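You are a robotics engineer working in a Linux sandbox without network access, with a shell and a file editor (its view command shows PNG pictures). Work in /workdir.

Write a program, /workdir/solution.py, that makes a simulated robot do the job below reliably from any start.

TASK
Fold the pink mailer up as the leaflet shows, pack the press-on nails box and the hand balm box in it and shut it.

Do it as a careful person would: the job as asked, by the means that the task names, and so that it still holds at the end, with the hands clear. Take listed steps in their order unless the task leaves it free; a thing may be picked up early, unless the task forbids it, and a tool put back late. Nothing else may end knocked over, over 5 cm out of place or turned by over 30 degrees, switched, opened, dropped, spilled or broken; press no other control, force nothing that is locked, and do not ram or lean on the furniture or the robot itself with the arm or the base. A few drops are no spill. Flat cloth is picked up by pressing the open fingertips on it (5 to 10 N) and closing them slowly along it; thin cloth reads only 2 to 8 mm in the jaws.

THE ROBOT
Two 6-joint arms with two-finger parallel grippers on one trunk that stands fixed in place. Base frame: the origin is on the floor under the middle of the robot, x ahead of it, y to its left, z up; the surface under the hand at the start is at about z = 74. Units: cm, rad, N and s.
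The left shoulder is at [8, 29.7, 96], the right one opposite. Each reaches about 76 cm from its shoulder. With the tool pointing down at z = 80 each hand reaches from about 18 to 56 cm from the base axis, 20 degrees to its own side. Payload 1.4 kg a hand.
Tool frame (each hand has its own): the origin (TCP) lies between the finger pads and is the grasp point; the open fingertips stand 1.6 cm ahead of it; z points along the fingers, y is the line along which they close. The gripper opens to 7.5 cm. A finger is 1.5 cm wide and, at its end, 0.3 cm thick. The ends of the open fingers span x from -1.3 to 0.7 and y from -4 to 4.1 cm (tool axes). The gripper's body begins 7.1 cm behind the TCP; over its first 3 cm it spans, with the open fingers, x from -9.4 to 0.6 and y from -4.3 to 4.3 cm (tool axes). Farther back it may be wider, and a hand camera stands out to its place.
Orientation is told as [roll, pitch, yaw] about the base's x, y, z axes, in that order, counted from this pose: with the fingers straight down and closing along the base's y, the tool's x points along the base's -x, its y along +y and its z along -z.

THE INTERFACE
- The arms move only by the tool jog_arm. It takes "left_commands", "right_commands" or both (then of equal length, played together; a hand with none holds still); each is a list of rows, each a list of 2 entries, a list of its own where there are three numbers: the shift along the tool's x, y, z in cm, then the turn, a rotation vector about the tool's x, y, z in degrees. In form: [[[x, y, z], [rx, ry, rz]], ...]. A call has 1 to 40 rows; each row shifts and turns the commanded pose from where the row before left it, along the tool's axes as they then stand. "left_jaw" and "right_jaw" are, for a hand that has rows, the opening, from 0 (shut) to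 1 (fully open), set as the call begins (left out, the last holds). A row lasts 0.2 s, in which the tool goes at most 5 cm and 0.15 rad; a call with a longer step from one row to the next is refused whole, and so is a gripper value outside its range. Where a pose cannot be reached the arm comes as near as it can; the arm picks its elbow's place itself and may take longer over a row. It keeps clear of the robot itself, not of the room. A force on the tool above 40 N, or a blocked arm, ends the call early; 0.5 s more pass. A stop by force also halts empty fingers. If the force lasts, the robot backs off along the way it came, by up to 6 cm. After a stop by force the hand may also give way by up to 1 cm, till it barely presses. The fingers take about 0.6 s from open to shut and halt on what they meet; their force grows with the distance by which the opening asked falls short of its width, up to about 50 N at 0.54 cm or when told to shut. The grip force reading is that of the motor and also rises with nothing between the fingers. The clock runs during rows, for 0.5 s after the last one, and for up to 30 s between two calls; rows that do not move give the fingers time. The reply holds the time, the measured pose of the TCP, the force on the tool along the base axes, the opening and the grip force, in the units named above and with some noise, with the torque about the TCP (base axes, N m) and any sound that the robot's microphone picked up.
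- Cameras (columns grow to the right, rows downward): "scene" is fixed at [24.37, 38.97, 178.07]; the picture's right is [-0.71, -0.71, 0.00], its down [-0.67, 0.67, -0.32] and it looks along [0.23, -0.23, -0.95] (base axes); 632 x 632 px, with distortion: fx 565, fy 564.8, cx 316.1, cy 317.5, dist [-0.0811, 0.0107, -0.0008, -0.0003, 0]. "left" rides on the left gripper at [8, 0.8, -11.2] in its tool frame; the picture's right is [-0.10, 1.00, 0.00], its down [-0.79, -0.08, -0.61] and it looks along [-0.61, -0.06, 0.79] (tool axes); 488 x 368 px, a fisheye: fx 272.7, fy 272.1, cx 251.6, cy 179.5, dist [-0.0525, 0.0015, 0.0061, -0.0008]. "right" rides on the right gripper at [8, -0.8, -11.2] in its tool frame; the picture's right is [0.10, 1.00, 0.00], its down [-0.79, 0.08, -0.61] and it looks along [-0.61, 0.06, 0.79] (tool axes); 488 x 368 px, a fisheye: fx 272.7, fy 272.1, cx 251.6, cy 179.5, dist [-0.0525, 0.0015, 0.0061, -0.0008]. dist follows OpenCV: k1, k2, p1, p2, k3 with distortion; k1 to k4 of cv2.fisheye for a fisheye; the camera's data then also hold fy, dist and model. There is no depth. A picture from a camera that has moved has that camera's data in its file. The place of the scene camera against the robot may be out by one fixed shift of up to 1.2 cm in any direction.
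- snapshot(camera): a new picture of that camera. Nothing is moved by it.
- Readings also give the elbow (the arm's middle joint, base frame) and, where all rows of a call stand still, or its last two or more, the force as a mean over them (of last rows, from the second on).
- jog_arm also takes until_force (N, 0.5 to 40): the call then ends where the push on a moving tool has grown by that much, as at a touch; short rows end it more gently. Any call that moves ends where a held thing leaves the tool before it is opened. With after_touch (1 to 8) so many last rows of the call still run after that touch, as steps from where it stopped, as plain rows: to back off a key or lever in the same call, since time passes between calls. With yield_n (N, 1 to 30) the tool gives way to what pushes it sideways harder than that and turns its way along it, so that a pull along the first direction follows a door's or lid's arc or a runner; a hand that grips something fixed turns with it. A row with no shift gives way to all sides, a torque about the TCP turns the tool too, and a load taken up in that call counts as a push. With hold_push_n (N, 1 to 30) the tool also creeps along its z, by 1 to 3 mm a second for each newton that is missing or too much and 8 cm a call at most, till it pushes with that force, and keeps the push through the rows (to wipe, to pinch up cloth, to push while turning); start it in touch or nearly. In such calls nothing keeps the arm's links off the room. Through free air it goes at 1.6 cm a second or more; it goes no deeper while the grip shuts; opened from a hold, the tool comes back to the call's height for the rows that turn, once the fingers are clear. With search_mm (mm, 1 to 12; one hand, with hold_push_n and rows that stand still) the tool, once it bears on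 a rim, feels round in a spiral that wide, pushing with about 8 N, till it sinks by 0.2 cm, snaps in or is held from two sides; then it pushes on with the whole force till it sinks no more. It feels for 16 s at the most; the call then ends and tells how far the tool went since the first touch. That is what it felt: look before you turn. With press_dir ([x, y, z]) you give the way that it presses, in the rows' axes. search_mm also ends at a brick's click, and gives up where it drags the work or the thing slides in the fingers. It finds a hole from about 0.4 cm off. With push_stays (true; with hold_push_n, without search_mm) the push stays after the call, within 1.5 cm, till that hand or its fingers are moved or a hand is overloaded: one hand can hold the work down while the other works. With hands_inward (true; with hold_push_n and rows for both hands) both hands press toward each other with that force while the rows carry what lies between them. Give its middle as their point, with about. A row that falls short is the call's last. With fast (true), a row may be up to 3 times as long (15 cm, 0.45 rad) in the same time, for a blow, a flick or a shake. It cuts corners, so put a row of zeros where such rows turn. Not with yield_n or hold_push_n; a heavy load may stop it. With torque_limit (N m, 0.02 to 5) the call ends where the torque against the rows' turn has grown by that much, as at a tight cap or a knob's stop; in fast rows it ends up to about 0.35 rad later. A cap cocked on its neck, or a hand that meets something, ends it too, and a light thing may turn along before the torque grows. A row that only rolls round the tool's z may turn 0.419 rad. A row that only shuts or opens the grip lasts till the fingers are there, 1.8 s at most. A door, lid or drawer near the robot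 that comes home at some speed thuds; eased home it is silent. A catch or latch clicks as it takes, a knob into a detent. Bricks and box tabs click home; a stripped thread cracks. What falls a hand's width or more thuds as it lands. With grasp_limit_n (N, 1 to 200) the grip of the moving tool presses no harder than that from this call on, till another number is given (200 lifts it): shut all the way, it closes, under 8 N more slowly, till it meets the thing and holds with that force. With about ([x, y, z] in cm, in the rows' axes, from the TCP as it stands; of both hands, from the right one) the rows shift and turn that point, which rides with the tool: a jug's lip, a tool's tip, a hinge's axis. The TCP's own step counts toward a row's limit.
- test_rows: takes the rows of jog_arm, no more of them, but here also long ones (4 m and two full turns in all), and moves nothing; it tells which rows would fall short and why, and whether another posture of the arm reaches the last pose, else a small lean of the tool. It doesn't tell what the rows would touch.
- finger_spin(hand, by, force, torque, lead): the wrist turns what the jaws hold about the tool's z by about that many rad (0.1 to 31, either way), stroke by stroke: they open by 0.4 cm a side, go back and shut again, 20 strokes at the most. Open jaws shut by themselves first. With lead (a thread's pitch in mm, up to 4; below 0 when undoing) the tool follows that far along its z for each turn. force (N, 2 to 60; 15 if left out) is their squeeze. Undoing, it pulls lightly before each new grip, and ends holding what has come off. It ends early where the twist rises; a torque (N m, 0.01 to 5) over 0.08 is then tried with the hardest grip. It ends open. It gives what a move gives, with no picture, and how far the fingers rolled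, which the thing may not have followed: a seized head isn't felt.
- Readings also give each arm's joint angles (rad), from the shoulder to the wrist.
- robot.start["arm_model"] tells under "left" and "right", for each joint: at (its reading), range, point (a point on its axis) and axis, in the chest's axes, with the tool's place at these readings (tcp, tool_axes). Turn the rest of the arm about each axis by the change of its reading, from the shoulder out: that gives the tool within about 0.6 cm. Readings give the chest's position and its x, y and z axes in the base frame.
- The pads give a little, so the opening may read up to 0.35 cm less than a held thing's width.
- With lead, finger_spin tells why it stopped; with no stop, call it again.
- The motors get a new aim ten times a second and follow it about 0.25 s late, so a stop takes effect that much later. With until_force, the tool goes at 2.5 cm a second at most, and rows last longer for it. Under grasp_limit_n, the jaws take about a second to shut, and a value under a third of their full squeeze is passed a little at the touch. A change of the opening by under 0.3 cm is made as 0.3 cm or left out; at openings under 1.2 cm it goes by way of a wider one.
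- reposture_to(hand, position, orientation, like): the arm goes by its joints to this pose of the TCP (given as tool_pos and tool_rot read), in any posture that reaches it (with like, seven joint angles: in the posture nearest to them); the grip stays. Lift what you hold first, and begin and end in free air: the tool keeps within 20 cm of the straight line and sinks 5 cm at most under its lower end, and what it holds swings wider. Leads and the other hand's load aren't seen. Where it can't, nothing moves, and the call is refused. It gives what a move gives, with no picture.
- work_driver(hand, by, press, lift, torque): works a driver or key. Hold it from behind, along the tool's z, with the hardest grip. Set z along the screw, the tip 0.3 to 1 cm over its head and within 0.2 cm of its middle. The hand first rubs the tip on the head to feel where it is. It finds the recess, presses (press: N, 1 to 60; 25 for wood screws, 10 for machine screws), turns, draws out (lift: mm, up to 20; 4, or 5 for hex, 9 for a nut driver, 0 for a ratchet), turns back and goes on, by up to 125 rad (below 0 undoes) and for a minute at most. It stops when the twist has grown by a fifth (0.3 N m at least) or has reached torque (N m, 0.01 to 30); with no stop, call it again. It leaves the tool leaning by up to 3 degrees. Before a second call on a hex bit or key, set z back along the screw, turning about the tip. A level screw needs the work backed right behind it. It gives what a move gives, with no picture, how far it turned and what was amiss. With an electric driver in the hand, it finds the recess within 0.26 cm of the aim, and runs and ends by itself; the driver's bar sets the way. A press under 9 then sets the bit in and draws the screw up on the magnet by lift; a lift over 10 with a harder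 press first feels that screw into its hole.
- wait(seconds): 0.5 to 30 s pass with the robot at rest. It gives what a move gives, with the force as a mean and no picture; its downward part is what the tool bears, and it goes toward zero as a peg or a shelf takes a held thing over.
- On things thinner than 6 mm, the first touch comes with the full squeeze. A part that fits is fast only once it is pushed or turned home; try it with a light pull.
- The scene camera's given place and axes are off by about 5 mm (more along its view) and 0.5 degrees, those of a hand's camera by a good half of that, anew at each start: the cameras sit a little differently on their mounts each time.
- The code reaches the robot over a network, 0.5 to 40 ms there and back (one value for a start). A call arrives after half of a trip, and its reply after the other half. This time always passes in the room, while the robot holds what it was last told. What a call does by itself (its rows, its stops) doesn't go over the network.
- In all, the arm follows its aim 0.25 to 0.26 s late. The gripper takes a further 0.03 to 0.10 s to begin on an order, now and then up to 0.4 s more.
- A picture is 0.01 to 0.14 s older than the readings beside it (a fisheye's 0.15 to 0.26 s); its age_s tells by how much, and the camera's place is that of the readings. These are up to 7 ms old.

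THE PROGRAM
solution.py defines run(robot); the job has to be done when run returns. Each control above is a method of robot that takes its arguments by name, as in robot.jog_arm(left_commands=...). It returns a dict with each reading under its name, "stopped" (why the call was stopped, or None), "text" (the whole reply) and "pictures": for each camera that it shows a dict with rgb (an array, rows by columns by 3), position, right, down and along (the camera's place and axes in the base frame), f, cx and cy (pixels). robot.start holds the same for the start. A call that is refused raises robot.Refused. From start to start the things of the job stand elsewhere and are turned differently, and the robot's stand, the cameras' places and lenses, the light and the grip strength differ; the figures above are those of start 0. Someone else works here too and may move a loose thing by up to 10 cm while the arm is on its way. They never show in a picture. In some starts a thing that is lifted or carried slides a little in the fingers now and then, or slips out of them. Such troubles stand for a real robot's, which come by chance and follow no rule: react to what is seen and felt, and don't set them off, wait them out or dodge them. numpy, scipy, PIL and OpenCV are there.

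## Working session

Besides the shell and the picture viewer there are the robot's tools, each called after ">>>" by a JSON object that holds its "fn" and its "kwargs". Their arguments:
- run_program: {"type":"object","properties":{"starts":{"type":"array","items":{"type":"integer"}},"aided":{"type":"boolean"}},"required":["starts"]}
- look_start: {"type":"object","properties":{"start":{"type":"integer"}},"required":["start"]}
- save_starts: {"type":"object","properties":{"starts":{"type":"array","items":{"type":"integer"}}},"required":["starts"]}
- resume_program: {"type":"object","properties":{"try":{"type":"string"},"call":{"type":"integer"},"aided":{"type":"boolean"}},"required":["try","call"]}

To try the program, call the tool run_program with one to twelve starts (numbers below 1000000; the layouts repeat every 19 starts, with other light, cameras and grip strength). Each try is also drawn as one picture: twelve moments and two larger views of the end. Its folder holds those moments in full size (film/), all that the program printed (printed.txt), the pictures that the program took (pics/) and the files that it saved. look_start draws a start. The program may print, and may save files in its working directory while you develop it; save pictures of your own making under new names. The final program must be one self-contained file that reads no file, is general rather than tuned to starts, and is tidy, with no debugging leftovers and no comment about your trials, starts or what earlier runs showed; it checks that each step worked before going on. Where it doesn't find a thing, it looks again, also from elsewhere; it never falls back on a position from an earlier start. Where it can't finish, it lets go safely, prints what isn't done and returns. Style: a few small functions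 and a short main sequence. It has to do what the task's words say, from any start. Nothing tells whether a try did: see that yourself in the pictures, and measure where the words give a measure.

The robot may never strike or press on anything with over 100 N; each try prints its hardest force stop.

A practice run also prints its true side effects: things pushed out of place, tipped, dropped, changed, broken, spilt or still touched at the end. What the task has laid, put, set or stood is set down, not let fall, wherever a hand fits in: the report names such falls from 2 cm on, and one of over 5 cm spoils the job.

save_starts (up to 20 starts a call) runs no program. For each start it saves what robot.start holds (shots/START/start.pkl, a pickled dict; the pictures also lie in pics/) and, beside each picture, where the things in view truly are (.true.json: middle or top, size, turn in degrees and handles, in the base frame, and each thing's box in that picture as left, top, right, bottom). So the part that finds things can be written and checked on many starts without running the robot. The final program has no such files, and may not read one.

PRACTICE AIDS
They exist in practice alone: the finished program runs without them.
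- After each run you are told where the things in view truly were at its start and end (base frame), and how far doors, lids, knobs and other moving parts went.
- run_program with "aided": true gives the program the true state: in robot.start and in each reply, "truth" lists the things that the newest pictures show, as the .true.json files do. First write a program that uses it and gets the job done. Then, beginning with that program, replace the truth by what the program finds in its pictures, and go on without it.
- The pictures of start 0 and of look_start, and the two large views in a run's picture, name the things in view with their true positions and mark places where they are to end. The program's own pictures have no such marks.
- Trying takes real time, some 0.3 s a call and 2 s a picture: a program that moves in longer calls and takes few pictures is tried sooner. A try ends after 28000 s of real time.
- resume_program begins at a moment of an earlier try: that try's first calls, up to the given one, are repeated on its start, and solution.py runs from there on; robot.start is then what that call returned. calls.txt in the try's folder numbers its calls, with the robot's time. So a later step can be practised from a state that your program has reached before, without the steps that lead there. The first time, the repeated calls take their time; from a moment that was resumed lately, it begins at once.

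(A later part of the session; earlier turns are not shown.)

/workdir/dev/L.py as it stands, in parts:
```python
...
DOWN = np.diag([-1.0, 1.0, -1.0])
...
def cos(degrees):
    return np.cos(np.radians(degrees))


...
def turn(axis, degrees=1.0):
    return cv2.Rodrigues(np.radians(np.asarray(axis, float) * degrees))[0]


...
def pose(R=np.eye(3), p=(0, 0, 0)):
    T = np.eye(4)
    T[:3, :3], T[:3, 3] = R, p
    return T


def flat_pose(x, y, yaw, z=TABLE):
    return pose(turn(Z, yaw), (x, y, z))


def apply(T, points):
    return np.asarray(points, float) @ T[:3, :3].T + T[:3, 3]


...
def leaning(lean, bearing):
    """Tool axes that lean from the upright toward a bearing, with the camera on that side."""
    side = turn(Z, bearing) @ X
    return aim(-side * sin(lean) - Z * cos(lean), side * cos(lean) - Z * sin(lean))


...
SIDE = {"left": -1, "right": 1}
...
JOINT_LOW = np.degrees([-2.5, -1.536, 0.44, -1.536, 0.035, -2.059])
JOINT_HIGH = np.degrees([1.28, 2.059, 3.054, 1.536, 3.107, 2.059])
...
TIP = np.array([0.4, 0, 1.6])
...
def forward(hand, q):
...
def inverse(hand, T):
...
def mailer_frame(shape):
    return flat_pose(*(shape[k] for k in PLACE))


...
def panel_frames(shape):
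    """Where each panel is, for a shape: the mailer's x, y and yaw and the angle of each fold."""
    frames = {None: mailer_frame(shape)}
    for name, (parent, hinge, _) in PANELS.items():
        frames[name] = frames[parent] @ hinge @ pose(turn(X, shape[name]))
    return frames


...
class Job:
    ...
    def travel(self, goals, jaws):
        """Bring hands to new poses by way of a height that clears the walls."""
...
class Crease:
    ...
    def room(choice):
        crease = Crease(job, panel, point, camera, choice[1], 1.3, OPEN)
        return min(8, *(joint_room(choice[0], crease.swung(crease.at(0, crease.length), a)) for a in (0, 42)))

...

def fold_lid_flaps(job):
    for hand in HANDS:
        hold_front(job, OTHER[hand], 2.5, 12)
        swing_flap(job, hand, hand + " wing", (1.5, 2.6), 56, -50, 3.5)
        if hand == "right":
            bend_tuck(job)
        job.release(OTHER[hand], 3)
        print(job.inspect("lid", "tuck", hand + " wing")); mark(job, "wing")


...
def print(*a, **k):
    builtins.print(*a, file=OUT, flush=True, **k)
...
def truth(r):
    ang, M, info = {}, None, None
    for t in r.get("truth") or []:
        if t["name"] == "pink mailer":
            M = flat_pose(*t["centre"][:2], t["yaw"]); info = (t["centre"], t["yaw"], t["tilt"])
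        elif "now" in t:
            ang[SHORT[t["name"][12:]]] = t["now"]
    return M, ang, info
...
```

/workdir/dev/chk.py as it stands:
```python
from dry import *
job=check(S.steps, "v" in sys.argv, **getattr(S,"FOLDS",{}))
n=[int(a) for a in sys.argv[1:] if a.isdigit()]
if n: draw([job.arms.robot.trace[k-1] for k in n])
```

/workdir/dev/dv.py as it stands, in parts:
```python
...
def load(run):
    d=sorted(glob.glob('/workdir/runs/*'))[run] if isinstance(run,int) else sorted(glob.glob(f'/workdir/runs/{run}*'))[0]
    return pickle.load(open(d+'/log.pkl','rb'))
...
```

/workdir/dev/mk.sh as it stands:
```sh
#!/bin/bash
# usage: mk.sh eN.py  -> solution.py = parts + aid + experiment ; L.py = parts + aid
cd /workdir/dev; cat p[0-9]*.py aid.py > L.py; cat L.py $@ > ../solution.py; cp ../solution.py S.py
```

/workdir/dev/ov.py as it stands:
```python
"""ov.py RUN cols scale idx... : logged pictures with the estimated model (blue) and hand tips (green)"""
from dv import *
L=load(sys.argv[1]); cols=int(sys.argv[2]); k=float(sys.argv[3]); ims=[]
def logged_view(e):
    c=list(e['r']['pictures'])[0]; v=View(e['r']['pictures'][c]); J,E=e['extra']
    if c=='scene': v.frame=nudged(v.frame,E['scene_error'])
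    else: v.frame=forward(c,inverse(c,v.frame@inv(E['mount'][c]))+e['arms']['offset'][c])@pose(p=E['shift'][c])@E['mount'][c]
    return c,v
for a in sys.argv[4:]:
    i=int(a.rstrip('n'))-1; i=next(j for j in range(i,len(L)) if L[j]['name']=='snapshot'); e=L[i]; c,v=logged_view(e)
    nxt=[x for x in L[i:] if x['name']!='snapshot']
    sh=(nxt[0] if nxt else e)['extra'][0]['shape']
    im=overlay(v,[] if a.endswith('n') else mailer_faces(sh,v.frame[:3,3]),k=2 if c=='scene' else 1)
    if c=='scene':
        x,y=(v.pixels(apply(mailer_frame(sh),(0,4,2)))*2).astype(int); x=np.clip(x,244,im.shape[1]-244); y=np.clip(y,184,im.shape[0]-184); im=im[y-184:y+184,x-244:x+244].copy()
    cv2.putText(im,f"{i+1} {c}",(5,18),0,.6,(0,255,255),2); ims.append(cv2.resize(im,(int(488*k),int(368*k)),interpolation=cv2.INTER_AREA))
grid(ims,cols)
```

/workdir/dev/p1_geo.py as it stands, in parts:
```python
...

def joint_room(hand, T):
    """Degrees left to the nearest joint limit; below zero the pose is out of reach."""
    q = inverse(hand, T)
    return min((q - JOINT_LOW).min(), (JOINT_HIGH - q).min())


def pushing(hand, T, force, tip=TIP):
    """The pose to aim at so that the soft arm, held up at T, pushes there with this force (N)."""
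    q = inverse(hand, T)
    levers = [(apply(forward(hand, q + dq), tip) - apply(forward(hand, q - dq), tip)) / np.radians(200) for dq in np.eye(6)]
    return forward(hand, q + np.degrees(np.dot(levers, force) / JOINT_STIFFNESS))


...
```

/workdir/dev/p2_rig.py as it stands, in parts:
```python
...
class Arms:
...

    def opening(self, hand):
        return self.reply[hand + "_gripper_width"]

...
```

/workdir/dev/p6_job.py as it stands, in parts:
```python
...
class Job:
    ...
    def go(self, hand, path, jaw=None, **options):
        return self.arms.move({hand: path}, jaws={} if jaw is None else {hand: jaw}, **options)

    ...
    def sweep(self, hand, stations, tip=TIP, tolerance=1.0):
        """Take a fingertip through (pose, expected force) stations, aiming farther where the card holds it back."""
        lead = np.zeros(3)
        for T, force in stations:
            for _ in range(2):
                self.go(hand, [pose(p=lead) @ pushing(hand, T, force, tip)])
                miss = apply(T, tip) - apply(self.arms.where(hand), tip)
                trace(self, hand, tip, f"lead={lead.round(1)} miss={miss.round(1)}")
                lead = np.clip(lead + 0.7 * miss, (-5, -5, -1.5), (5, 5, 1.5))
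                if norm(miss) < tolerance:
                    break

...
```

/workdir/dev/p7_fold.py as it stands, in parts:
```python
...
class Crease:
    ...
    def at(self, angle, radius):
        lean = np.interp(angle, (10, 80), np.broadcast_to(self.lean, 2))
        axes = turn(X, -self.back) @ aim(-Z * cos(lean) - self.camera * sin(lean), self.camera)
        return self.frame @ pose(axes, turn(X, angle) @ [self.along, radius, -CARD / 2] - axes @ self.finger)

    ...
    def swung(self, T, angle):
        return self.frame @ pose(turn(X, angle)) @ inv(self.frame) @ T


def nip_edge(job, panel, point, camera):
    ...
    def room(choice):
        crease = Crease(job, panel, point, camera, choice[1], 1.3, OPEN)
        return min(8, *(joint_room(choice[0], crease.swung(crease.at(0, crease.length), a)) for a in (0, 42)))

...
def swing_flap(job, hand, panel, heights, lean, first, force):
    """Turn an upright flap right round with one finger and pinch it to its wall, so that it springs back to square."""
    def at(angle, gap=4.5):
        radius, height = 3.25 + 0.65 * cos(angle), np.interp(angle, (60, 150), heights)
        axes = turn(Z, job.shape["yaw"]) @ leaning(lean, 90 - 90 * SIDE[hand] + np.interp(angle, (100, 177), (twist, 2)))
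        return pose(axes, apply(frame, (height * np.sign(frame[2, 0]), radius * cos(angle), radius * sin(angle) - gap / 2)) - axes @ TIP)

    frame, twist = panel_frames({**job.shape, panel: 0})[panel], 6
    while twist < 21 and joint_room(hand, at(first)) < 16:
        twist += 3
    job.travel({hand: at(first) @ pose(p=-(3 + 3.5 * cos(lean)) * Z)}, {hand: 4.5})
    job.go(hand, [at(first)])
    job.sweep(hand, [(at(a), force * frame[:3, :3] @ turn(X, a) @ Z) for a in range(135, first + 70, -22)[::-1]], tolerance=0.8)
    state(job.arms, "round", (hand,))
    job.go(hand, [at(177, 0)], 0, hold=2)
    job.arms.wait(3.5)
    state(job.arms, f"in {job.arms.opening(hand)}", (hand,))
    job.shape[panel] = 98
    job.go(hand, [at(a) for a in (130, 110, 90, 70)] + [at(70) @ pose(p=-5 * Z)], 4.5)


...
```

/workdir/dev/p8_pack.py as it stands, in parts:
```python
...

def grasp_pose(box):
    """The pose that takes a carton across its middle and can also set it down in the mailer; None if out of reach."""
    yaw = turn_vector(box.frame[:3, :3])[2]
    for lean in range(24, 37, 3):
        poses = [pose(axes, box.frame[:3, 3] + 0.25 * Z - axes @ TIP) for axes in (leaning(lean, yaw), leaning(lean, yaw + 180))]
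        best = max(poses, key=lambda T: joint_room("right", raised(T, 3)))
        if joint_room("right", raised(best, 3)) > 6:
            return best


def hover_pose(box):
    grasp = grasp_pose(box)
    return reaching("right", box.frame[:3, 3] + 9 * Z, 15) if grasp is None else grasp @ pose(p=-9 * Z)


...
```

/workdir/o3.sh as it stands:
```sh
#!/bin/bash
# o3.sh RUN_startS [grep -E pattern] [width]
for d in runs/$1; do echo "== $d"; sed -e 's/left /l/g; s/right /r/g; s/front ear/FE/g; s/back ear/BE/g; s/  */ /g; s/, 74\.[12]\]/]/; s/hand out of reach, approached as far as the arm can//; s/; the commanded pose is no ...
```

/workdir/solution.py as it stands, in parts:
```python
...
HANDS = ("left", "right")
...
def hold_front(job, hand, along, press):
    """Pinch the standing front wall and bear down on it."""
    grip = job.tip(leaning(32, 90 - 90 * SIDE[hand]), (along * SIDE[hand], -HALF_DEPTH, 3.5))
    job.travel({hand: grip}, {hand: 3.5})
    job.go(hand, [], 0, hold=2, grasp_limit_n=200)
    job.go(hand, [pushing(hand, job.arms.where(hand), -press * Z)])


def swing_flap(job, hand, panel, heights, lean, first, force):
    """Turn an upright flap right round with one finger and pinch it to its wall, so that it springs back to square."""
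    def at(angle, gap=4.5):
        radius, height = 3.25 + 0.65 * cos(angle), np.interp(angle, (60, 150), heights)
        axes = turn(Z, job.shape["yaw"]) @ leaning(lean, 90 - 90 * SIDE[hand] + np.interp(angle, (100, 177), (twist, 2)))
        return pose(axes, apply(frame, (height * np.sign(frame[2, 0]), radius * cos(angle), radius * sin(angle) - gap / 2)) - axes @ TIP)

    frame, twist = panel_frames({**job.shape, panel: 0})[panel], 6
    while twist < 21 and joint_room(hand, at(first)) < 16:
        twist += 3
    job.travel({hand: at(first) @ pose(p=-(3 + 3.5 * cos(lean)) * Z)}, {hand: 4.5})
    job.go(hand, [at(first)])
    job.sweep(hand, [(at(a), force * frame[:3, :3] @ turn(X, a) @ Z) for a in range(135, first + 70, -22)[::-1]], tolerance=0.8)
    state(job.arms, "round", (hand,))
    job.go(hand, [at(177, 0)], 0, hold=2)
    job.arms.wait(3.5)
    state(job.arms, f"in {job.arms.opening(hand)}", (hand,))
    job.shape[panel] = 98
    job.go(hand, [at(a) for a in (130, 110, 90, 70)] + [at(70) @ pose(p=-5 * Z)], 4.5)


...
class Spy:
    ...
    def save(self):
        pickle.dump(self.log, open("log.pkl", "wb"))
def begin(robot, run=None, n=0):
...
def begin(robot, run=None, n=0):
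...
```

```bash
cd /workdir; ./o3.sh '060_start[15]*' 'round|wing|drag' 200;  ./o3.sh '060_start2' 'side|near|drag|^\(' 200; cd dev; cat > calls.py <<'E'
"""calls.py RUN a b hand : tip place in mailer axes per call"""
from dv import *
L=load(sys.argv[1]); h=sys.argv[4]
for i in range(int(sys.argv[2])-1,min(len(L),int(sys.argv[3]))):
    e=L[i]; r=e['r']
    if h+'_tool_pos' not in r:
        _,A,I=truth(r); print(i+1,'snap',list(r.get('pictures',[''])) [0],I,{k:round(v) for k,v in A.items() if k in sys.argv[5:]}); continue
    T=pose(Rotation.from_euler("xyz",r[h+"_tool_rot"]).as_matrix()@DOWN,r[h+"_tool_pos"]); T=forward(h,inverse(h,T)+e['arms']['offset'][h]); M=inv(mailer_frame(e['extra'][0]['shape']))
    print(i+1,e['tag'].split('>')[-1],'tip',apply(M@T,TIP).round(1),'goal',apply(M@e['arms']['goal'][h],TIP).round(1),'w',r[h+'_gripper_width'],'F',r[h+'_ft_force'])
E
python3 calls.py 060_start5 456 474 left Lw lid; python3 calls.py 060_start3 432 446 left Lw lid
```

```text
== runs/060_start10
@@ 6 t=12.0 drag | est 33.2 22.7 -83.4 | true ([34.0, 23.0], -83.0, 0) 
@@ 9 t=18.2 drag | est 34.6 22.9 -88.0 | true ([35.4, 23.2], -88.0, 0) 
## 128 t=147.4 round ([35.6, 22.4], -87.0, 0) F=90 Rt=1 Ri=15 Li=15 RF=-40 LF=143 RB=20 LB=21
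## 156 t=176.5 round ([35.4, 22.5], -86.0, 0) F=90 Rt=1 Ri=15 Li=15 RF=154 LF=100 RB=20 LB=21
## 422 t=463.6 round ([33.7, 14.8], -89.0, 0) F=90 B=85 Ro=90 Lo=90 Rt=80 Lt=81 Ri=99 Li=98 RB=90 LB=90 lid=-7 Lw=112
@@ 435 t=477.5 wing | est 33.9 14.6 -88.8 Rt=90 Lt=90 Ri=90 Li=90 T=24 | true ([33.8, 14.7], -89.0, 0) F=90 Ro=90 Lo=90 Rt=81 Lt=81 Ri=99 Li=98 RB=90 Lw=101 T=-1
## 450 t=493.4 round ([33.8, 15.1], -85.0, 0) F=90 B=86 Ro=90 Lo=90 Rt=81 Lt=81 Ri=99 Li=98 RB=90 lid=-10 Rw=104 T=-1
@@ 472 t=522.9 wing | est 33.9 14.9 -86.5 Lt=90 Rt=90 Li=90 Ri=90 B=87 | true ([33.8, 14.9], -86.0, 0) F=90 B=89 Ro=90 Lo=90 Rt=81 Lt=81 Ri=99 Li=98 RB=90 lid=-1 Lw=101 Rw=100 T=47
== runs/060_start14
@@ 6 t=12.6 drag | est 39.1 15.8 -82.6 | true ([38.1, 16.7], -83.0, 0) 
@@ 9 t=19.1 drag | est 37.3 11.8 -85.7 | true ([36.3, 12.7], -86.0, 0) 
## 143 t=166.8 round ([36.2, 12.7], -85.0, 0) F=90 Rt=2 Ri=10 Li=13 RF=-38 LF=135 RB=19 LB=19
## 171 t=196.0 round ([36.3, 12.9], -85.0, 0) F=90 Rt=2 Ri=10 Li=13 RF=142 LF=100 RB=19 LB=19
## 445 t=496.8 round ([35.6, 14.6], -90.0, 0) F=90 B=88 Ro=90 Lo=90 Rt=81 Lt=81 Ri=98 Li=98 lid=-4 Lw=151
@@ 457 t=509.9 wing | est 34.6 14.5 -90.5 Lt=90 Rt=90 Li=90 Ri=90 T=30 B=90 | true ([35.7, 14.5], -90.0, 0) F=90 B=89 Ro=90 Lo=90 Rt=81 Lt=81 Ri=98 Li=98 lid=1 Lw=100 T=1
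## 471 t=525.3 round ([36.0, 14.7], -88.0, 0) F=90 B=86 Ro=90 Lo=90 Rt=81 Lt=81 Ri=98 Li=98 RB=90 lid=-8 Rw=104
@@ 493 t=555.4 wing | est 35.5 14.9 -93.4 Lt=90 Rt=90 Li=90 Ri=90 T=69 B=90 | true ([36.5, 14.9], -93.0, 0) F=90 B=89 Ro=90 Lo=90 Rt=81 Lt=81 Ri=98 Li=98 RB=90 lid=-1 Lw=100 Rw=100 T=49
== runs/060_start17
@@ 6 t=12.0 drag | est 37.7 9.9 -78.2 | true ([37.5, 9.7], -78.0, 0) 
@@ 9 t=18.2 drag | est 37.2 10.5 -82.2 | true ([37.0, 10.3], -82.0, 0) 
@@ 12 t=24.5 drag | est 37.0 10.7 -83.8 | true ([36.8, 10.5], -84.0, 0) 
## 135 t=161.4 round ([36.2, 10.9], -84.0, 0) F=90 Rt=1 Ri=10 Li=10 RF=-33 LF=138 RB=15 LB=22
## 164 t=190.4 round ([36.7, 10.8], -84.0, 0) F=89 Rt=1 Ri=10 Li=10 RF=151 LF=95 RB=15 LB=22
## 496 t=572.6 round ([33.1, 13.6, 74.4], -89.0, 2) F=91 B=91 Ro=90 Lo=90 Rt=80 Lt=84 Ri=99 Li=95 RF=90 RB=90 lid=24 Lw=21
@@ 508 t=585.3 wing | est 32.1 13.8 -77.0 Rt=90 Ri=90 B=90 | true ([31.3, 13.7], -77.0, 0) F=90 B=91 Ro=90 Lo=90 Rt=80 Lt=84 Ri=99 Li=95 RF=90 lid=9 Lw=8
## 522 t=600.6 round ([31.4, 12.9], -78.0, 0) F=90 B=89 Ro=90 Lo=90 Rt=80 Lt=84 Ri=99 Li=95 RF=90 lid=2 Lw=8 Rw=139
@@ 544 t=631.9 wing | est 32.2 13.5 -76.8 Rt=90 Ri=90 B=90 | true ([31.5, 13.1], -78.0, 0) F=90 B=90 Ro=90 Lo=90 Rt=80 Lt=84 Ri=99 Li=95 RF=90 RB=90 lid=2 Lw=8 Rw=100 T=48
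== runs/060_start5
@@ 6 t=11.7 drag | est 34.6 11.6 -82.0 | true ([35.7, 9.4], -81.0, 0) 
@@ 9 t=17.9 drag | est 37.2 10.3 -84.8 | true ([38.2, 8.4], -84.0, 0) 
## 158 t=182.1 round ([38.5, 7.6], -84.0, 0) F=90 Rt=1 Lt=3 Ri=10 Li=6 RF=-38 LF=133 RB=21 LB=21
## 186 t=210.6 round ([38.6, 7.6], -84.0, 0) F=90 Rt=1 Lt=3 Ri=10 Li=6 RF=154 LF=97 RB=21 LB=21
## 470 t=519.3 round ([34.7, 13.4, 74.3], -92.0, 2) F=91 B=91 Ro=90 Lo=90 Rt=81 Lt=83 Ri=98 Li=96 lid=22 Lw=22
@@ 482 t=532.1 wing | est 31.9 14.1 -80.3 Rt=90 T=24 B=87 | true ([33.0, 13.7], -80.0, 0) F=90 B=91 Ro=90 Lo=90 Rt=81 Lt=83 Ri=98 Li=96 RF=90 lid=8 Lw=8
## 499 t=549.7 round ([33.5, 13.9], -80.0, 0) F=89 B=87 Ro=90 Lo=90 Rt=81 Lt=83 Ri=98 Li=96 RF=90 RB=90 lid=-9 Rw=102
@@ 521 t=580.0 wing | est 32.2 14.2 -79.7 Rt=90 B=87 | true ([33.1, 13.5], -82.0, 0) F=90 B=90 Ro=90 Lo=90 Rt=81 Lt=83 Ri=98 Li=96 RF=90 RB=90 lid=-2 Lw=8 Rw=100 T=49
== runs/060_start2
(37, 18, -93) True
@@ 6 t=12.5 drag | est 38.2 20.3 -98.5 | true ([37.3, 21.6], -98.0, 0) 
(37, 18, -93) True
@@ 9 t=19.0 drag | est 37.0 18.4 -94.5 | true ([36.2, 19.7], -94.0, 0) 
@@ 285 t=330.1 side | est 38.1 19.7 -87.9 RF=99 RB=98 B=88 | true ([39.3, 19.3], -88.0, 0) F=90 B=88 Ri=13 Li=17 RF=90 LF=100 RB=90
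 . 299 l [-11.8 -0.3 5.3] near Lt=4 RF=90 Li=20 RB=90 Lo=83 LF=100 LB=89 Ri=13 F=91 (39.3, 19.3, 74.2, -88.0, 0)
@@ 332 t=375.6 side | est 38.5 18.9 -88.2 Li=90 Lt=90 B=90 RF=99 | true ([39.2, 19.6], -88.0, 0) F=90 B=87 Lo=90 Lt=80 Ri=13 Li=100 RF=90 LF=90
 . 346 r [11.4 -0.4 5.3] near (39.2, 19.6, 74.2, -88.0, 0)
@@ 374 t=419.4 side | est 38.6 18.6 -88.2 Li=90 Lt=90 B=90 RF=99 RB=98 | true ([39.5, 19.8], -86.0, 0) F=90 B=87 Lo=90 Lt=80 Ri=14 Li=100 RF=89 LF=90 RB=90
 . 378 r [11.3 -0.6 5.2] near (39.5, 19.8, 74.2, -86.0, 0)
@@ 406 t=450.2 side | est 38.5 18.5 -88.3 Li=90 Lt=90 B=90 RF=99 Ro=38 | true ([39.5, 19.1, 74.3], -87.0, 1) F=90 B=87 Ro=-1 Lo=90 Lt=80 Ri=14 Li=100 RF=87 LF=90
 . 410 r [11.4 -0.7 5.3] near (39.5, 19.1, 74.3, -87.0, 1)
@@ 438 t=480.6 side | est 38.8 17.8 -88.5 Li=90 Lt=90 B=90 RF=99 Ro=38 | true ([39.6, 18.7, 74.3], -86.0, 1) F=90 B=87 Ro=-2 Lo=90 Lt=80 Ri=14 Li=100 RF=63 LF=90
 . 442 r [11.3 -0.7 5.2] near RF=63 (39.6, 18.7, 74.3, -86.0, 1)
 fold_sides(job)
 File "solution.py", line 933, in fold_sides
 fold_side(job, hand)
 File "solution.py", line 927, in fold_side
456 go tip [-17.   -5.5  11.4] goal [-17.2  -5.6  11. ] w 7.45 F [3.7, 2.0, 0.9]
457 travel tip [-14.6  10.9  10.1] goal [-14.6  10.7  10. ] w 4.45 F [-7.8, -3.8, -0.2]
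458 travel tip [-14.6  10.9  10.1] goal [-14.6  10.7  10. ] w 4.45 F [-4.1, -3.0, 0.5]
459 go tip [-10.6  11.    7. ] goal [-10.6  11.1   7.2] w 4.45 F [-0.6, 0.1, 0.4]
460 sweep tip [-11.3   6.    8. ] goal [-10.8   4.4   7.4] w 4.42 F [1.8, -0.2, 1.0]
461 sweep tip [-11.5   6.2   7.2] goal [-11.1   4.9   6.9] w 4.43 F [-2.4, -2.9, 0.5]
462 sweep tip [-10.7   6.2   7.7] goal [-10.    4.5   7.4] w 4.43 F [5.7, 4.8, -1.5]
463 sweep tip [-9.9  6.3  8. ] goal [-8.7  4.2  7.5] w 4.42 F [6.8, 6.3, -1.0]
464 sweep tip [-9.9  6.1  8. ] goal [-8.3  3.3  7.3] w 4.41 F [6.2, 7.3, 0.0]
465 sweep tip [-8.6  6.5  8.2] goal [-6.8  3.4  7.5] w 4.41 F [6.1, 7.7, 0.3]
466 sweep tip [-8.4  6.4  8.3] goal [-6.5  2.4  7.3] w 4.4 F [7.6, 9.1, 0.2]
467 sweep tip [-7.2  6.7  8.4] goal [-5.3  2.9  7.4] w 4.4 F [7.6, 8.7, 1.0]
468 sweep tip [-7.2  6.6  8.6] goal [-5.2  2.1  7.4] w 4.39 F [8.5, 7.8, -1.3]
469 sweep tip [-6.2  6.7  8.7] goal [-4.7  3.   7.7] w 4.41 F [5.2, 5.3, -1.3]
470 snap left ([34.7, 13.4, 74.3], -92.0, 2) {'Lw': 22, 'lid': 22}
471 go tip [-6.   6.4  8.5] goal [-5.6  6.   8.6] w 0.0 F [-4.9, -0.9, 0.7]
472 wait tip [-6.   6.4  8.5] goal [-5.6  6.   8.6] w 0.0 F [-3.8, -1.5, 0.2]
473 snap left ([34.7, 13.4, 74.3], -92.0, 1) {'Lw': 14, 'lid': 10}
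474 go tip [-13.5   5.1  10.9] goal [-13.5   4.6  10.4] w 4.52 F [-5.6, -4.2, 0.8]
432 go tip [-17.   -6.1  11.1] goal [-17.1  -6.3  11. ] w 7.45 F [2.7, 2.2, 0.7]
433 travel tip [-14.7  10.3  10.1] goal [-14.6  10.3  10.2] w 4.45 F [-5.3, -2.1, 0.2]
434 travel tip [-14.7  10.3  10.1] goal [-14.6  10.3  10.2] w 4.45 F [-5.2, -2.4, 0.2]
435 go tip [-10.8  10.6   7.4] goal [-10.6  10.7   7.5] w 4.45 F [2.9, 2.5, -0.6]
436 sweep tip [-11.8   5.8   7.9] goal [-10.9   4.    7.4] w 4.41 F [5.8, 3.0, 0.5]
437 sweep tip [-10.8   5.    7.4] goal [-9.5  3.7  7.3] w 4.45 F [4.3, 5.9, -0.4]
438 sweep tip [-9.4  4.7  7.4] goal [-8.1  3.9  7.6] w 4.45 F [3.8, 5.8, -1.9]
439 sweep tip [-8.   4.6  7.7] goal [-6.9  4.8  8.3] w 4.45 F [3.9, 4.2, -1.9]
440 sweep tip [-6.8  5.6  8.3] goal [-6.   6.3  8.8] w 4.45 F [-5.1, 1.6, -2.4]
441 sweep tip [-6.2  6.6  8.4] goal [-5.7  7.6  9. ] w 4.49 F [-5.3, 0.2, 2.8]
442 snap left ([34.2, 14.5, 74.1], -88.0, 0) {'Lw': 150, 'lid': -4}
443 go tip [-5.9  5.4  8.4] goal [-5.6  5.5  8.6] w 0.55 F [1.3, 3.6, 0.1]
444 wait tip [-5.9  5.4  8.4] goal [-5.6  5.5  8.6] w 0.55 F [0.3, 3.7, -0.4]
445 snap left ([34.3, 14.5, 74.1], -88.0, 0) {'Lw': 172, 'lid': 1}
446 go tip [-13.6   4.3  10.4] goal [-13.5   4.2  10.4] w 4.45 F [-4.2, -3.7, -0.2]
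```

```bash
cd /workdir/dev; python3 calls.py 060_start17 483 497 left Lw lid; python3 calls.py 060_start10 407 423 left Lw lid; python3 calls.py 060_start14 436 446 left Lw lid;  python3 ov.py 060_start5 3 1 470n 473n 480; cp ../v/a.png ../v/b.png; python3 ov.py 060_start17 3 1 496n 499n 506; python3 -c "
import cv2,numpy as np
cv2.imwrite('/workdir/v/a.png',np.vstack([cv2.imread('/workdir/v/b.png'),cv2.imread('/workdir/v/a.png')]))"
```

```text
483 go tip [-17.7  -5.4  11.3] goal [-17.8  -5.6  11. ] w 7.46 F [2.3, 2.8, 0.0]
484 travel tip [-14.6  10.2  10.3] goal [-14.6  10.3  10.2] w 4.44 F [-4.9, -2.2, 0.1]
485 travel tip [-14.6  10.2  10.3] goal [-14.6  10.3  10.2] w 4.44 F [-5.2, -1.9, 0.6]
486 go tip [-10.6  10.6   7.5] goal [-10.6  10.7   7.5] w 4.44 F [1.7, 1.4, 1.3]
487 sweep tip [-11.3   5.8   7.8] goal [-10.9   4.    7.3] w 4.42 F [6.7, 2.3, -1.6]
488 sweep tip [-10.7   5.8   7.8] goal [-9.9  3.6  7.3] w 4.42 F [6.5, 6.0, -0.7]
489 sweep tip [-10.1   6.    7.8] goal [-8.5  3.4  7.4] w 4.42 F [3.5, 8.0, 0.4]
490 sweep tip [-9.9  5.9  7.9] goal [-8.1  2.4  7.2] w 4.4 F [6.2, 8.0, 1.1]
491 sweep tip [-8.5  6.2  8.2] goal [-6.5  2.5  7.5] w 4.4 F [8.1, 8.5, 0.5]
492 sweep tip [-8.5  6.1  8.2] goal [-6.3  1.4  7.3] w 4.4 F [7.7, 9.3, 1.3]
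493 sweep tip [-7.3  6.2  8.5] goal [-5.1  1.8  7.5] w 4.4 F [6.9, 8.3, 2.2]
494 sweep tip [-7.2  6.1  8.6] goal [-4.9  1.1  7.4] w 4.38 F [8.8, 9.2, 0.4]
495 sweep tip [-6.1  6.2  8.7] goal [-4.3  2.4  7.7] w 4.4 F [-1.0, 5.9, 2.2]
496 snap left ([33.1, 13.6, 74.4], -89.0, 2) {'Lw': 21, 'lid': 24}
497 go tip [-6.   6.   8.4] goal [-5.6  5.5  8.6] w 0.0 F [-3.1, -1.4, 0.6]
407 go tip [-17.3  -5.4  11.2] goal [-17.4  -5.5  11. ] w 7.46 F [1.1, 2.8, 0.8]
408 travel tip [-14.5  10.7   9.9] goal [-14.6  10.7  10. ] w 4.44 F [-4.3, -2.6, 0.2]
409 travel tip [-14.5  10.8   9.8] goal [-14.6  10.7  10. ] w 4.44 F [-3.5, -1.7, -0.1]
410 go tip [-10.3  10.9   6.8] goal [-10.6  11.1   7.2] w 4.44 F [-2.2, 0.4, 1.8]
411 sweep tip [-11.2   6.4   7.7] goal [-10.8   4.4   7.4] w 4.41 F [5.2, 1.7, -1.1]
412 sweep tip [-10.7   6.3   8. ] goal [-9.9  3.9  7.5] w 4.41 F [6.4, 6.2, -1.1]
413 sweep tip [-10.7   6.3   7.9] goal [-9.9  3.4  7.1] w 4.41 F [6.8, 4.7, 1.2]
414 sweep tip [-10.3   6.3   7.9] goal [-8.6  3.1  7.2] w 4.41 F [5.0, 8.6, 1.4]
415 sweep tip [-10.    6.2   7.9] goal [-8.   2.2  7. ] w 4.41 F [6.0, 10.3, 1.7]
416 sweep tip [-8.   4.4  7.3] goal [-6.4  2.3  7.3] w 4.44 F [0.4, 2.6, -0.8]
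417 sweep tip [-7.1  3.2  7.6] goal [-6.5  2.8  7.7] w 4.44 F [-2.9, -0.1, -1.1]
418 sweep tip [-6.5  4.3  7.8] goal [-6.3  5.6  8.3] w 4.48 F [-7.7, -1.7, 1.2]
419 sweep tip [-6.6  4.6  7.8] goal [-6.7  6.4  8.5] w 4.48 F [-6.3, -1.8, 0.9]
420 sweep tip [-6.2  5.6  7.9] goal [-6.5  8.8  9.1] w 4.51 F [-8.5, -2.5, -0.2]
421 sweep tip [-6.2  5.8  8. ] goal [-6.5  9.3  9.3] w 4.55 F [-11.0, -3.4, -1.4]
422 snap left ([33.7, 14.8, 74.1], -89.0, 0) {'Lw': 112, 'lid': -7}
423 go tip [-6.6  6.2  8.1] goal [-5.6  6.   8.6] w 0.45 F [-1.0, 3.4, -0.8]
436 travel tip [-14.8  10.3  10.1] goal [-14.6  10.3  10.2] w 4.51 F [-4.6, -3.7, 0.4]
437 travel tip [-14.8  10.3  10.1] goal [-14.6  10.3  10.2] w 4.51 F [-6.1, -3.5, 0.7]
438 go tip [-10.7  10.7   7.2] goal [-10.6  10.7   7.5] w 4.51 F [4.6, 2.5, -1.4]
439 sweep tip [-11.5   6.    7.5] goal [-10.8   4.    7.4] w 4.48 F [4.7, 0.1, 0.7]
440 sweep tip [-11.    5.5   7.5] goal [-9.7  3.5  7.5] w 4.48 F [4.8, 6.6, 0.0]
441 sweep tip [-9.2  4.2  7.3] goal [-8.1  3.5  7.8] w 4.51 F [2.8, 4.7, -1.3]
442 sweep tip [-7.9  4.5  7.9] goal [-7.   4.7  8.5] w 4.51 F [0.7, 3.2, -1.4]
443 sweep tip [-7.   5.7  8.4] goal [-6.3  6.2  8.9] w 4.51 F [-3.6, 1.3, -0.5]
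444 sweep tip [-6.4  6.7  8.4] goal [-5.9  7.5  9.1] w 4.51 F [-4.8, 1.1, 0.1]
445 snap left ([35.6, 14.6, 74.1], -90.0, 0) {'Lw': 151, 'lid': -4}
446 go tip [-6.   5.4  8.4] goal [-5.6  5.5  8.6] w 0.53 F [-0.6, 4.7, 1.9]
```

View /workdir/v/a.png

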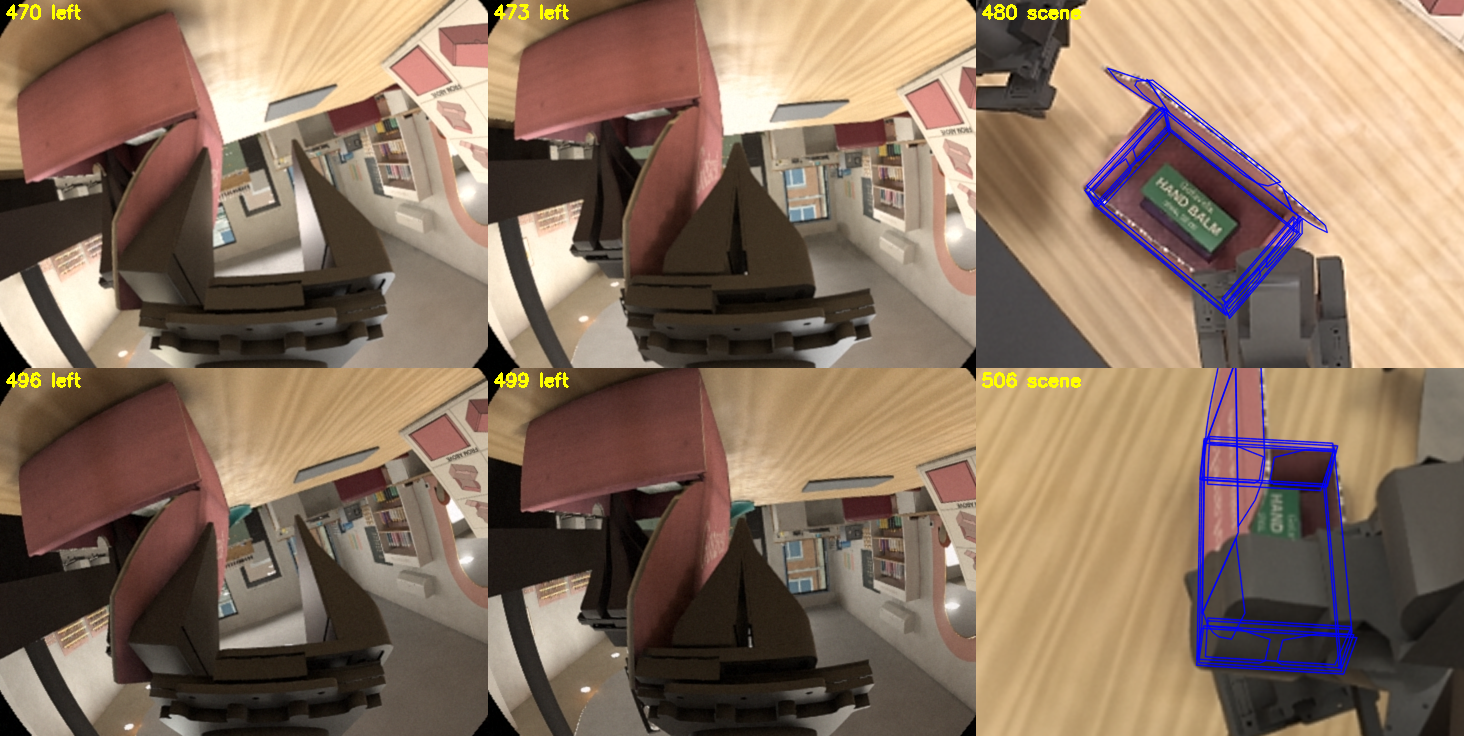

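```bash
cd /workdir/dev; python3 - <<'E'
import robot_dev
from L import *
for spot in ((34,15,-88),(35,16.5,-84),(33,13.5,-93)):
  M=flat_pose(*spot)
  for hand,s in SIDE.items():
    for tilt in (0,15,25):
        row=[]
        for twist in (0,6,12,18):
            r=[]
            for p in ((11*s,10.8,7.3),(11.5*s,5,7.3),(8.2*s,4.6,7.6)):
                axes=turn(X,-tilt)@leaning(56,90-90*s+twist)
                T=M@pose(axes,np.array(p)-axes@TIP); q=inverse(hand,T); room=np.minimum(q-JOINT_LOW,JOINT_HIGH-q)
                r.append((round(room.min()),room.argmin()+1))
            row.append(f"{min(r)[0]}J{min(r)[1]}")
        print(spot,hand,tilt,row)
E
```

```text
(34, 15, -88) left 0 ['4J6', '13J6', '24J6', '32J5']
(34, 15, -88) left 15 ['8J4', '18J6', '27J6', '35J5']
(34, 15, -88) left 25 ['-6J4', '6J4', '17J4', '27J4']
(34, 15, -88) right 0 ['37J1', '37J5', '34J5', '33J5']
(34, 15, -88) right 15 ['34J5', '30J5', '28J5', '5J3']
(34, 15, -88) right 25 ['29J5', '22J3', '-11J3', '-11J3']
(35, 16.5, -84) left 0 ['6J6', '15J6', '25J6', '32J5']
(35, 16.5, -84) left 15 ['9J4', '19J6', '28J6', '35J5']
(35, 16.5, -84) left 25 ['-5J4', '7J4', '18J4', '28J4']
(35, 16.5, -84) right 0 ['37J1', '36J5', '34J5', '17J3']
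(35, 16.5, -84) right 15 ['31J3', '15J3', '-11J3', '-11J3']
(35, 16.5, -84) right 25 ['1J3', '-11J3', '-11J3', '-13J4']
(33, 13.5, -93) left 0 ['2J6', '11J6', '21J6', '32J5']
(33, 13.5, -93) left 15 ['5J4', '16J4', '25J6', '35J5']
(33, 13.5, -93) left 25 ['-8J4', '3J4', '14J4', '25J4']
(33, 13.5, -93) right 0 ['37J1', '38J1', '36J5', '34J5']
(33, 13.5, -93) right 15 ['35J5', '31J5', '28J5', '26J5']
(33, 13.5, -93) right 25 ['30J5', '27J5', '24J5', '14J4']
```

```bash
cd /workdir/dev; cat > e9.py <<'E'


TRACE = True
SPOTS = "efg"
FOLDS = dict(front=90, back=90, **{f"{h}_{p}": 90 for h in HANDS for p in ("outer", "rim", "inner", "front_ear", "back_ear")})
def steps(job):
    hold_front(job, "right", 2.5, 12)
    swing_flap(job, "left", "left wing", (1.5, 2.6), 56, -50, 3.5)


def run(robot):
    job = begin(robot, "060_start5", 452)
    try:
        steps(job)
    except Trouble as e:
        print("TROUBLE", e)
    finally:
        job.arms.robot.save()
E
./mk.sh e9.py; sed -i 's/range(135, first + 70, -22)\[::-1\]/(-8, 3, 14, 25, 47, 69)/' ../solution.py
```

```text
(no output)
```

>>> {"fn": "resume_program", "kwargs": {"try": "060_start5", "call": 452, "aided": true}}

```text
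start 5: the program ran to its end; ended at 525 s after 30 calls; force stops 0; side effects: order box front is still touched; order box left dust is still touched; picture: runs/061_start5/film.png
truly, at the start (base frame, cm): pink mailer middle [22.4, 12.5, 74.1], turned -80.0 degrees; press-on nails box middle [55.6, -18.8, 75.6], turned -180.0 degrees; pink mailer inside top [22.8, 12.6, 74.3], turned -80.0 degrees; hand balm box middle [55.7, -28.1, 75.6], turned -180.0 degrees; pink mailer back wall middle [30.9, 14.1, 74.1], turned to -0.0 degrees (shut 90.0, open 0.0); pink mailer right back ear middle [32.7, 2.7, 74.1], turned to 0.0 degrees (shut 90.0, open 0.0); pink mailer lid middle [39.1, 15.5, 74.1], turned to -0.0 degrees (shut 90.0, open 0.0); pink mailer right lid wing middle [41.0, 5.4, 74.1], turned to 0.0 degrees (shut 90.0, open 0.0); guest towel middle [23.6, -44.0, 76.1], its own corners [[19.2, -39.2, 74.3], [25.2, -45.5, 74.6], [31.5, -54.0, 74.6], [28.8, -33.4, 74.5]], 35% lying open; pink mailer right outer wall middle [24.6, 0.5, 74.1], turned to -0.0 degrees (shut 90.0, open 0.0); pink mailer right wall top middle [25.2, -2.7, 74.1], turned to 0.0 degrees (shut 90.0, open 0.0); pink mailer left back ear middle [28.7, 25.3, 74.1], turned to 0.0 degrees (shut 90.0, open 0.0); pink mailer tuck flap middle [47.0, 17.0, 74.1], turned to -0.0 degrees (shut 90.0, open 0.0); pink mailer left lid wing middle [37.4, 25.7, 74.1], turned to 0.0 degrees (shut 90.0, open 0.0); pink mailer right inner wall middle [25.7, -5.8, 74.1], turned to 0.0 degrees (shut 90.0, open 0.0); pink mailer front wall middle [14.0, 11.0, 74.1], turned to 0.0 degrees (shut 90.0, open 0.0)
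truly, at the end (base frame, cm): pink mailer middle [34.6, 13.5, 74.3], turned -91.0 degrees; press-on nails box middle [33.8, 13.7, 75.3], turned -91.0 degrees; hand balm box middle [33.8, 13.8, 77.0], turned -92.0 degrees; pink mailer front wall middle [29.0, 13.7, 77.0], turned to 91.3 degrees (shut 90.0, open 0.0); pink mailer left lid wing middle [39.0, 23.7, 85.7], turned to 14.2 degrees (shut 90.0, open 0.0); pink mailer right inner wall middle [34.3, 4.9, 77.3], turned to 97.9 degrees (shut 90.0, open 0.0); pink mailer right wall top middle [34.3, 4.5, 80.1], turned to 81.3 degrees (shut 90.0, open 0.0); pink mailer right outer wall middle [34.3, 4.2, 77.2], turned to 89.6 degrees (shut 90.0, open 0.0); pink mailer left wall top middle [34.7, 22.6, 80.1], turned to 81.1 degrees (shut 90.0, open 0.0); pink mailer left back ear middle [37.9, 22.5, 77.0], turned to 89.5 degrees (shut 90.0, open 0.0); pink mailer back wall middle [40.1, 13.4, 77.3], turned to 91.3 degrees (shut 90.0, open 0.0); pink mailer left outer wall middle [34.8, 22.9, 77.2], turned to 89.6 degrees (shut 90.0, open 0.0); pink mailer left inner wall middle [34.8, 22.2, 77.3], turned to 98.1 degrees (shut 90.0, open 0.0); pink mailer lid middle [39.3, 13.4, 85.6], turned to 5.2 degrees (shut 90.0, open 0.0); pink mailer right lid wing middle [39.0, 3.1, 85.7], turned to 0.1 degrees (shut 90.0, open 0.0); pink mailer tuck flap middle [38.3, 13.4, 93.6], turned to -1.2 degrees (shut 90.0, open 0.0)
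truly, parts that move: pink mailer back wall turns from 90 (shut) to 0 (open) degrees: -0 at the start, -0 to 91.3 on the way, 91.3 at the end; pink mailer right back ear turns from 90 (shut) to 0 (open) degrees: 0 at the start, 0 to 172 on the way, 89.5 at the end; pink mailer lid turns from 90 (shut) to 0 (open) degrees: -0 at the start, -1.5 to 5.2 on the way, 5.2 at the end; pink mailer right lid wing turns from 90 (shut) to 0 (open) degrees: 0 at the start, 0 to 0.1 on the way, 0.1 at the end; pink mailer right outer wall turns from 90 (shut) to 0 (open) degrees: -0 at the start, -0.1 to 90.6 on the way, 89.6 at the end; pink mailer right wall top turns from 90 (shut) to 0 (open) degrees: 0 at the start, 0 to 98.9 on the way, 81.3 at the end; pink mailer left back ear turns from 90 (shut) to 0 (open) degrees: 0 at the start, 0 to 172 on the way, 89.5 at the end; pink mailer tuck flap turns from 90 (shut) to 0 (open) degrees: -0 at the start, -1.2 to -0 on the way, -1.2 at the end
```

```bash
cd /workdir && ./o3.sh '061*' . 200
```

```text
== runs/061_start5
 . 461 l [-11.8 6.9 7.4] lead=[0. 0. 0.] miss=[ 1.9 0.3 -0.1] F=91 Lw=7 RF=90 Ri=98 LB=90 Rt=81 Ro=90 Lt=81 Lo=90 Li=98 RB=90 B=91 (34.7, 13.5, 74.2, -92.0, 1)
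 . 463 l [-12. 8.1 7.1] lead=[ 1.3 0.2 -0. ] miss=[0.8 0.1 0.3] Lw=2 (34.7, 13.6, 74.2, -92.0, 0)
 . 465 l [-11.9 7.9 7.2] lead=[1.8 0.2 0.1] miss=[0.2 0.2 0.1] 
 . 467 l [-11.9 7.2 7.5] lead=[2. 0.4 0.2] miss=[ 0.1 0.1 -0.1] Lw=6 
 . 469 l [-11.6 6.9 7.6] lead=[2. 0.4 0.2] miss=[-0.3 0.1 -0.2] (34.7, 13.6, 74.2, -92.0, 1)
 . 471 l [-10.8 6.4 7.8] lead=[1.8 0.5 0. ] miss=[-0.8 -0.1 -0.4] Lw=15 (34.7, 13.6, 74.3, -92.0, 1)
 . 473 l [-10.6 6.3 7.8] lead=[ 1.2 0.5 -0.2] miss=[-0.8 0.1 -0.3] Lw=17 
 . 475 l [-9.7 6.4 7.9] lead=[ 0.7 0.6 -0.4] miss=[-1.3 -0.3 -0.3] Lw=20 
 . 477 l [-9.7 6.2 8. ] lead=[-0.2 0.3 -0.7] miss=[-1.2 -0.3 -0.4] (34.7, 13.6, 74.3, -92.0, 2)
## 478 t=518.3 round ([34.7, 13.6, 74.3], -92.0, 2) F=91 B=91 Ro=90 Lo=90 Rt=81 Lt=81 Ri=98 Li=98 RF=90 RB=90 LB=90 Lw=21
## 481 t=523.7 in 0.0 ([34.9, 13.3], -93.0, 1) F=90 Ro=90 Lo=90 Rt=81 Lt=81 Ri=98 Li=98 RF=90 RB=90 LB=90 lid=2 Lw=12
```

```bash
cd /workdir/dev; python3 - <<'E'
s=open('p7_fold.py').read()
old='''    job.sweep(hand, [(at(a), force * frame[:3, :3] @ turn(X, a) @ Z) for a in range(135, first + 70, -22)[::-1]], tolerance=0.8)
'''
new='''    stations = [(pose(p=0.35 * force * max(0, cos(a - 20)) * frame[:3, 2]) @ at(a), force * frame[:3, :3] @ turn(X, a - 20) @ Z)
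                for a in range(135, first + 70, -22)[::-1]]
    job.sweep(hand, stations, tolerance=0.8)
'''
assert old in s
open('p7_fold.py','w').write(s.replace(old,new))
s=open('p6_job.py').read()
s=s.replace('''            for _ in range(2):
                self.go(hand, [pose(p=lead)''','''            for _ in range(3):
                self.go(hand, [pose(p=lead)''')
open('p6_job.py','w').write(s)
s=open('e9.py').read()
s=s.replace('''    hold_front(job, "right", 2.5, 12)
    swing_flap(job, "left", "left wing", (1.5, 2.6), 56, -50, 3.5)
''','''    fold_lid_flaps(job)
''')
open('e9.py','w').write(s)
E
./mk.sh e9.py; python3 chk.py | grep -E "plate|J[0-9]|hands|table|time"
```

```text
#18 fold_lid_flaps:3>swing_flap:10>travel:7(1) lJ6=6.8e
#20 fold_lid_flaps:3>swing_flap:10>travel:8(1) lJ6=6.8e
#39 fold_lid_flaps:3>swing_flap:20(1) lJ6=4.5e
#120 fold_lid_flaps:5>bend_tuck:11(1) R>right wing:fing=0.4g14 rJ4=6.5g
time 66
```

```bash
cd /workdir/dev; python3 - <<'E'
s=open('p1_geo.py').read()
a=s.index('def joint_room'); b=s.index('def pushing')
s=s[:a]+s[b:]
open('p1_geo.py','w').write(s)
s=open('p2_rig.py').read()
s=s.replace('''    def opening(self, hand):''','''    def room(self, hand, *poses):
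        """Degrees left to the nearest joint limit; below zero a pose is out of reach."""
        q = np.array([inverse(hand, T) for T in poses]) - self.offset[hand]
        return min((q - JOINT_LOW).min(), (JOINT_HIGH - q).min())

    def opening(self, hand):''')
open('p2_rig.py','w').write(s)
s=open('p7_fold.py').read()
s=s.replace("min(8, *(joint_room(choice[0], crease.swung(crease.at(0, crease.length), a)) for a in (0, 42)))","min(8, job.arms.room(choice[0], *(crease.swung(crease.at(0, crease.length), a) for a in (0, 42))))")
s=s.replace('''    frame, twist = panel_frames({**job.shape, panel: 0})[panel], 6
    while twist < 21 and joint_room(hand, at(first)) < 16:
        twist += 3
    job.travel({hand: at(first) @ pose(p=-(3 + 3.5 * cos(lean)) * Z)}, {hand: 4.5})
''','''    frame, twist, away = panel_frames({**job.shape, panel: 0})[panel], 6, pose(p=-(3 + 3.5 * cos(lean)) * Z)
    while twist < 24 and job.arms.room(hand, at(first) @ away, at(20), at(70) @ away) < 8:
        twist += 2
    job.travel({hand: at(first) @ away}, {hand: 4.5})
''').replace("[at(70) @ pose(p=-5 * Z)]","[at(70) @ away]")
open('p7_fold.py','w').write(s)
s=open('p8_pack.py').read()
s=s.replace("def grasp_pose(box)","def grasp_pose(job, box)").replace("grasp_pose(box)","grasp_pose(job, box)").replace("def hover_pose(box)","def hover_pose(job, box)").replace("hover_pose(box)","hover_pose(job, box)").replace("joint_room(","job.arms.room(")
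open('p8_pack.py','w').write(s)
E
grep -n joint_room p*.py; ./mk.sh e9.py; python3 chk.py | grep -E "plate|J[0-9]|hands|table|time"
```

```text
#39 fold_lid_flaps:3>swing_flap:20(1) lJ6=8.9g
#120 fold_lid_flaps:5>bend_tuck:11(1) R>right wing:fing=0.4g14 rJ4=6.5g
time 66
```

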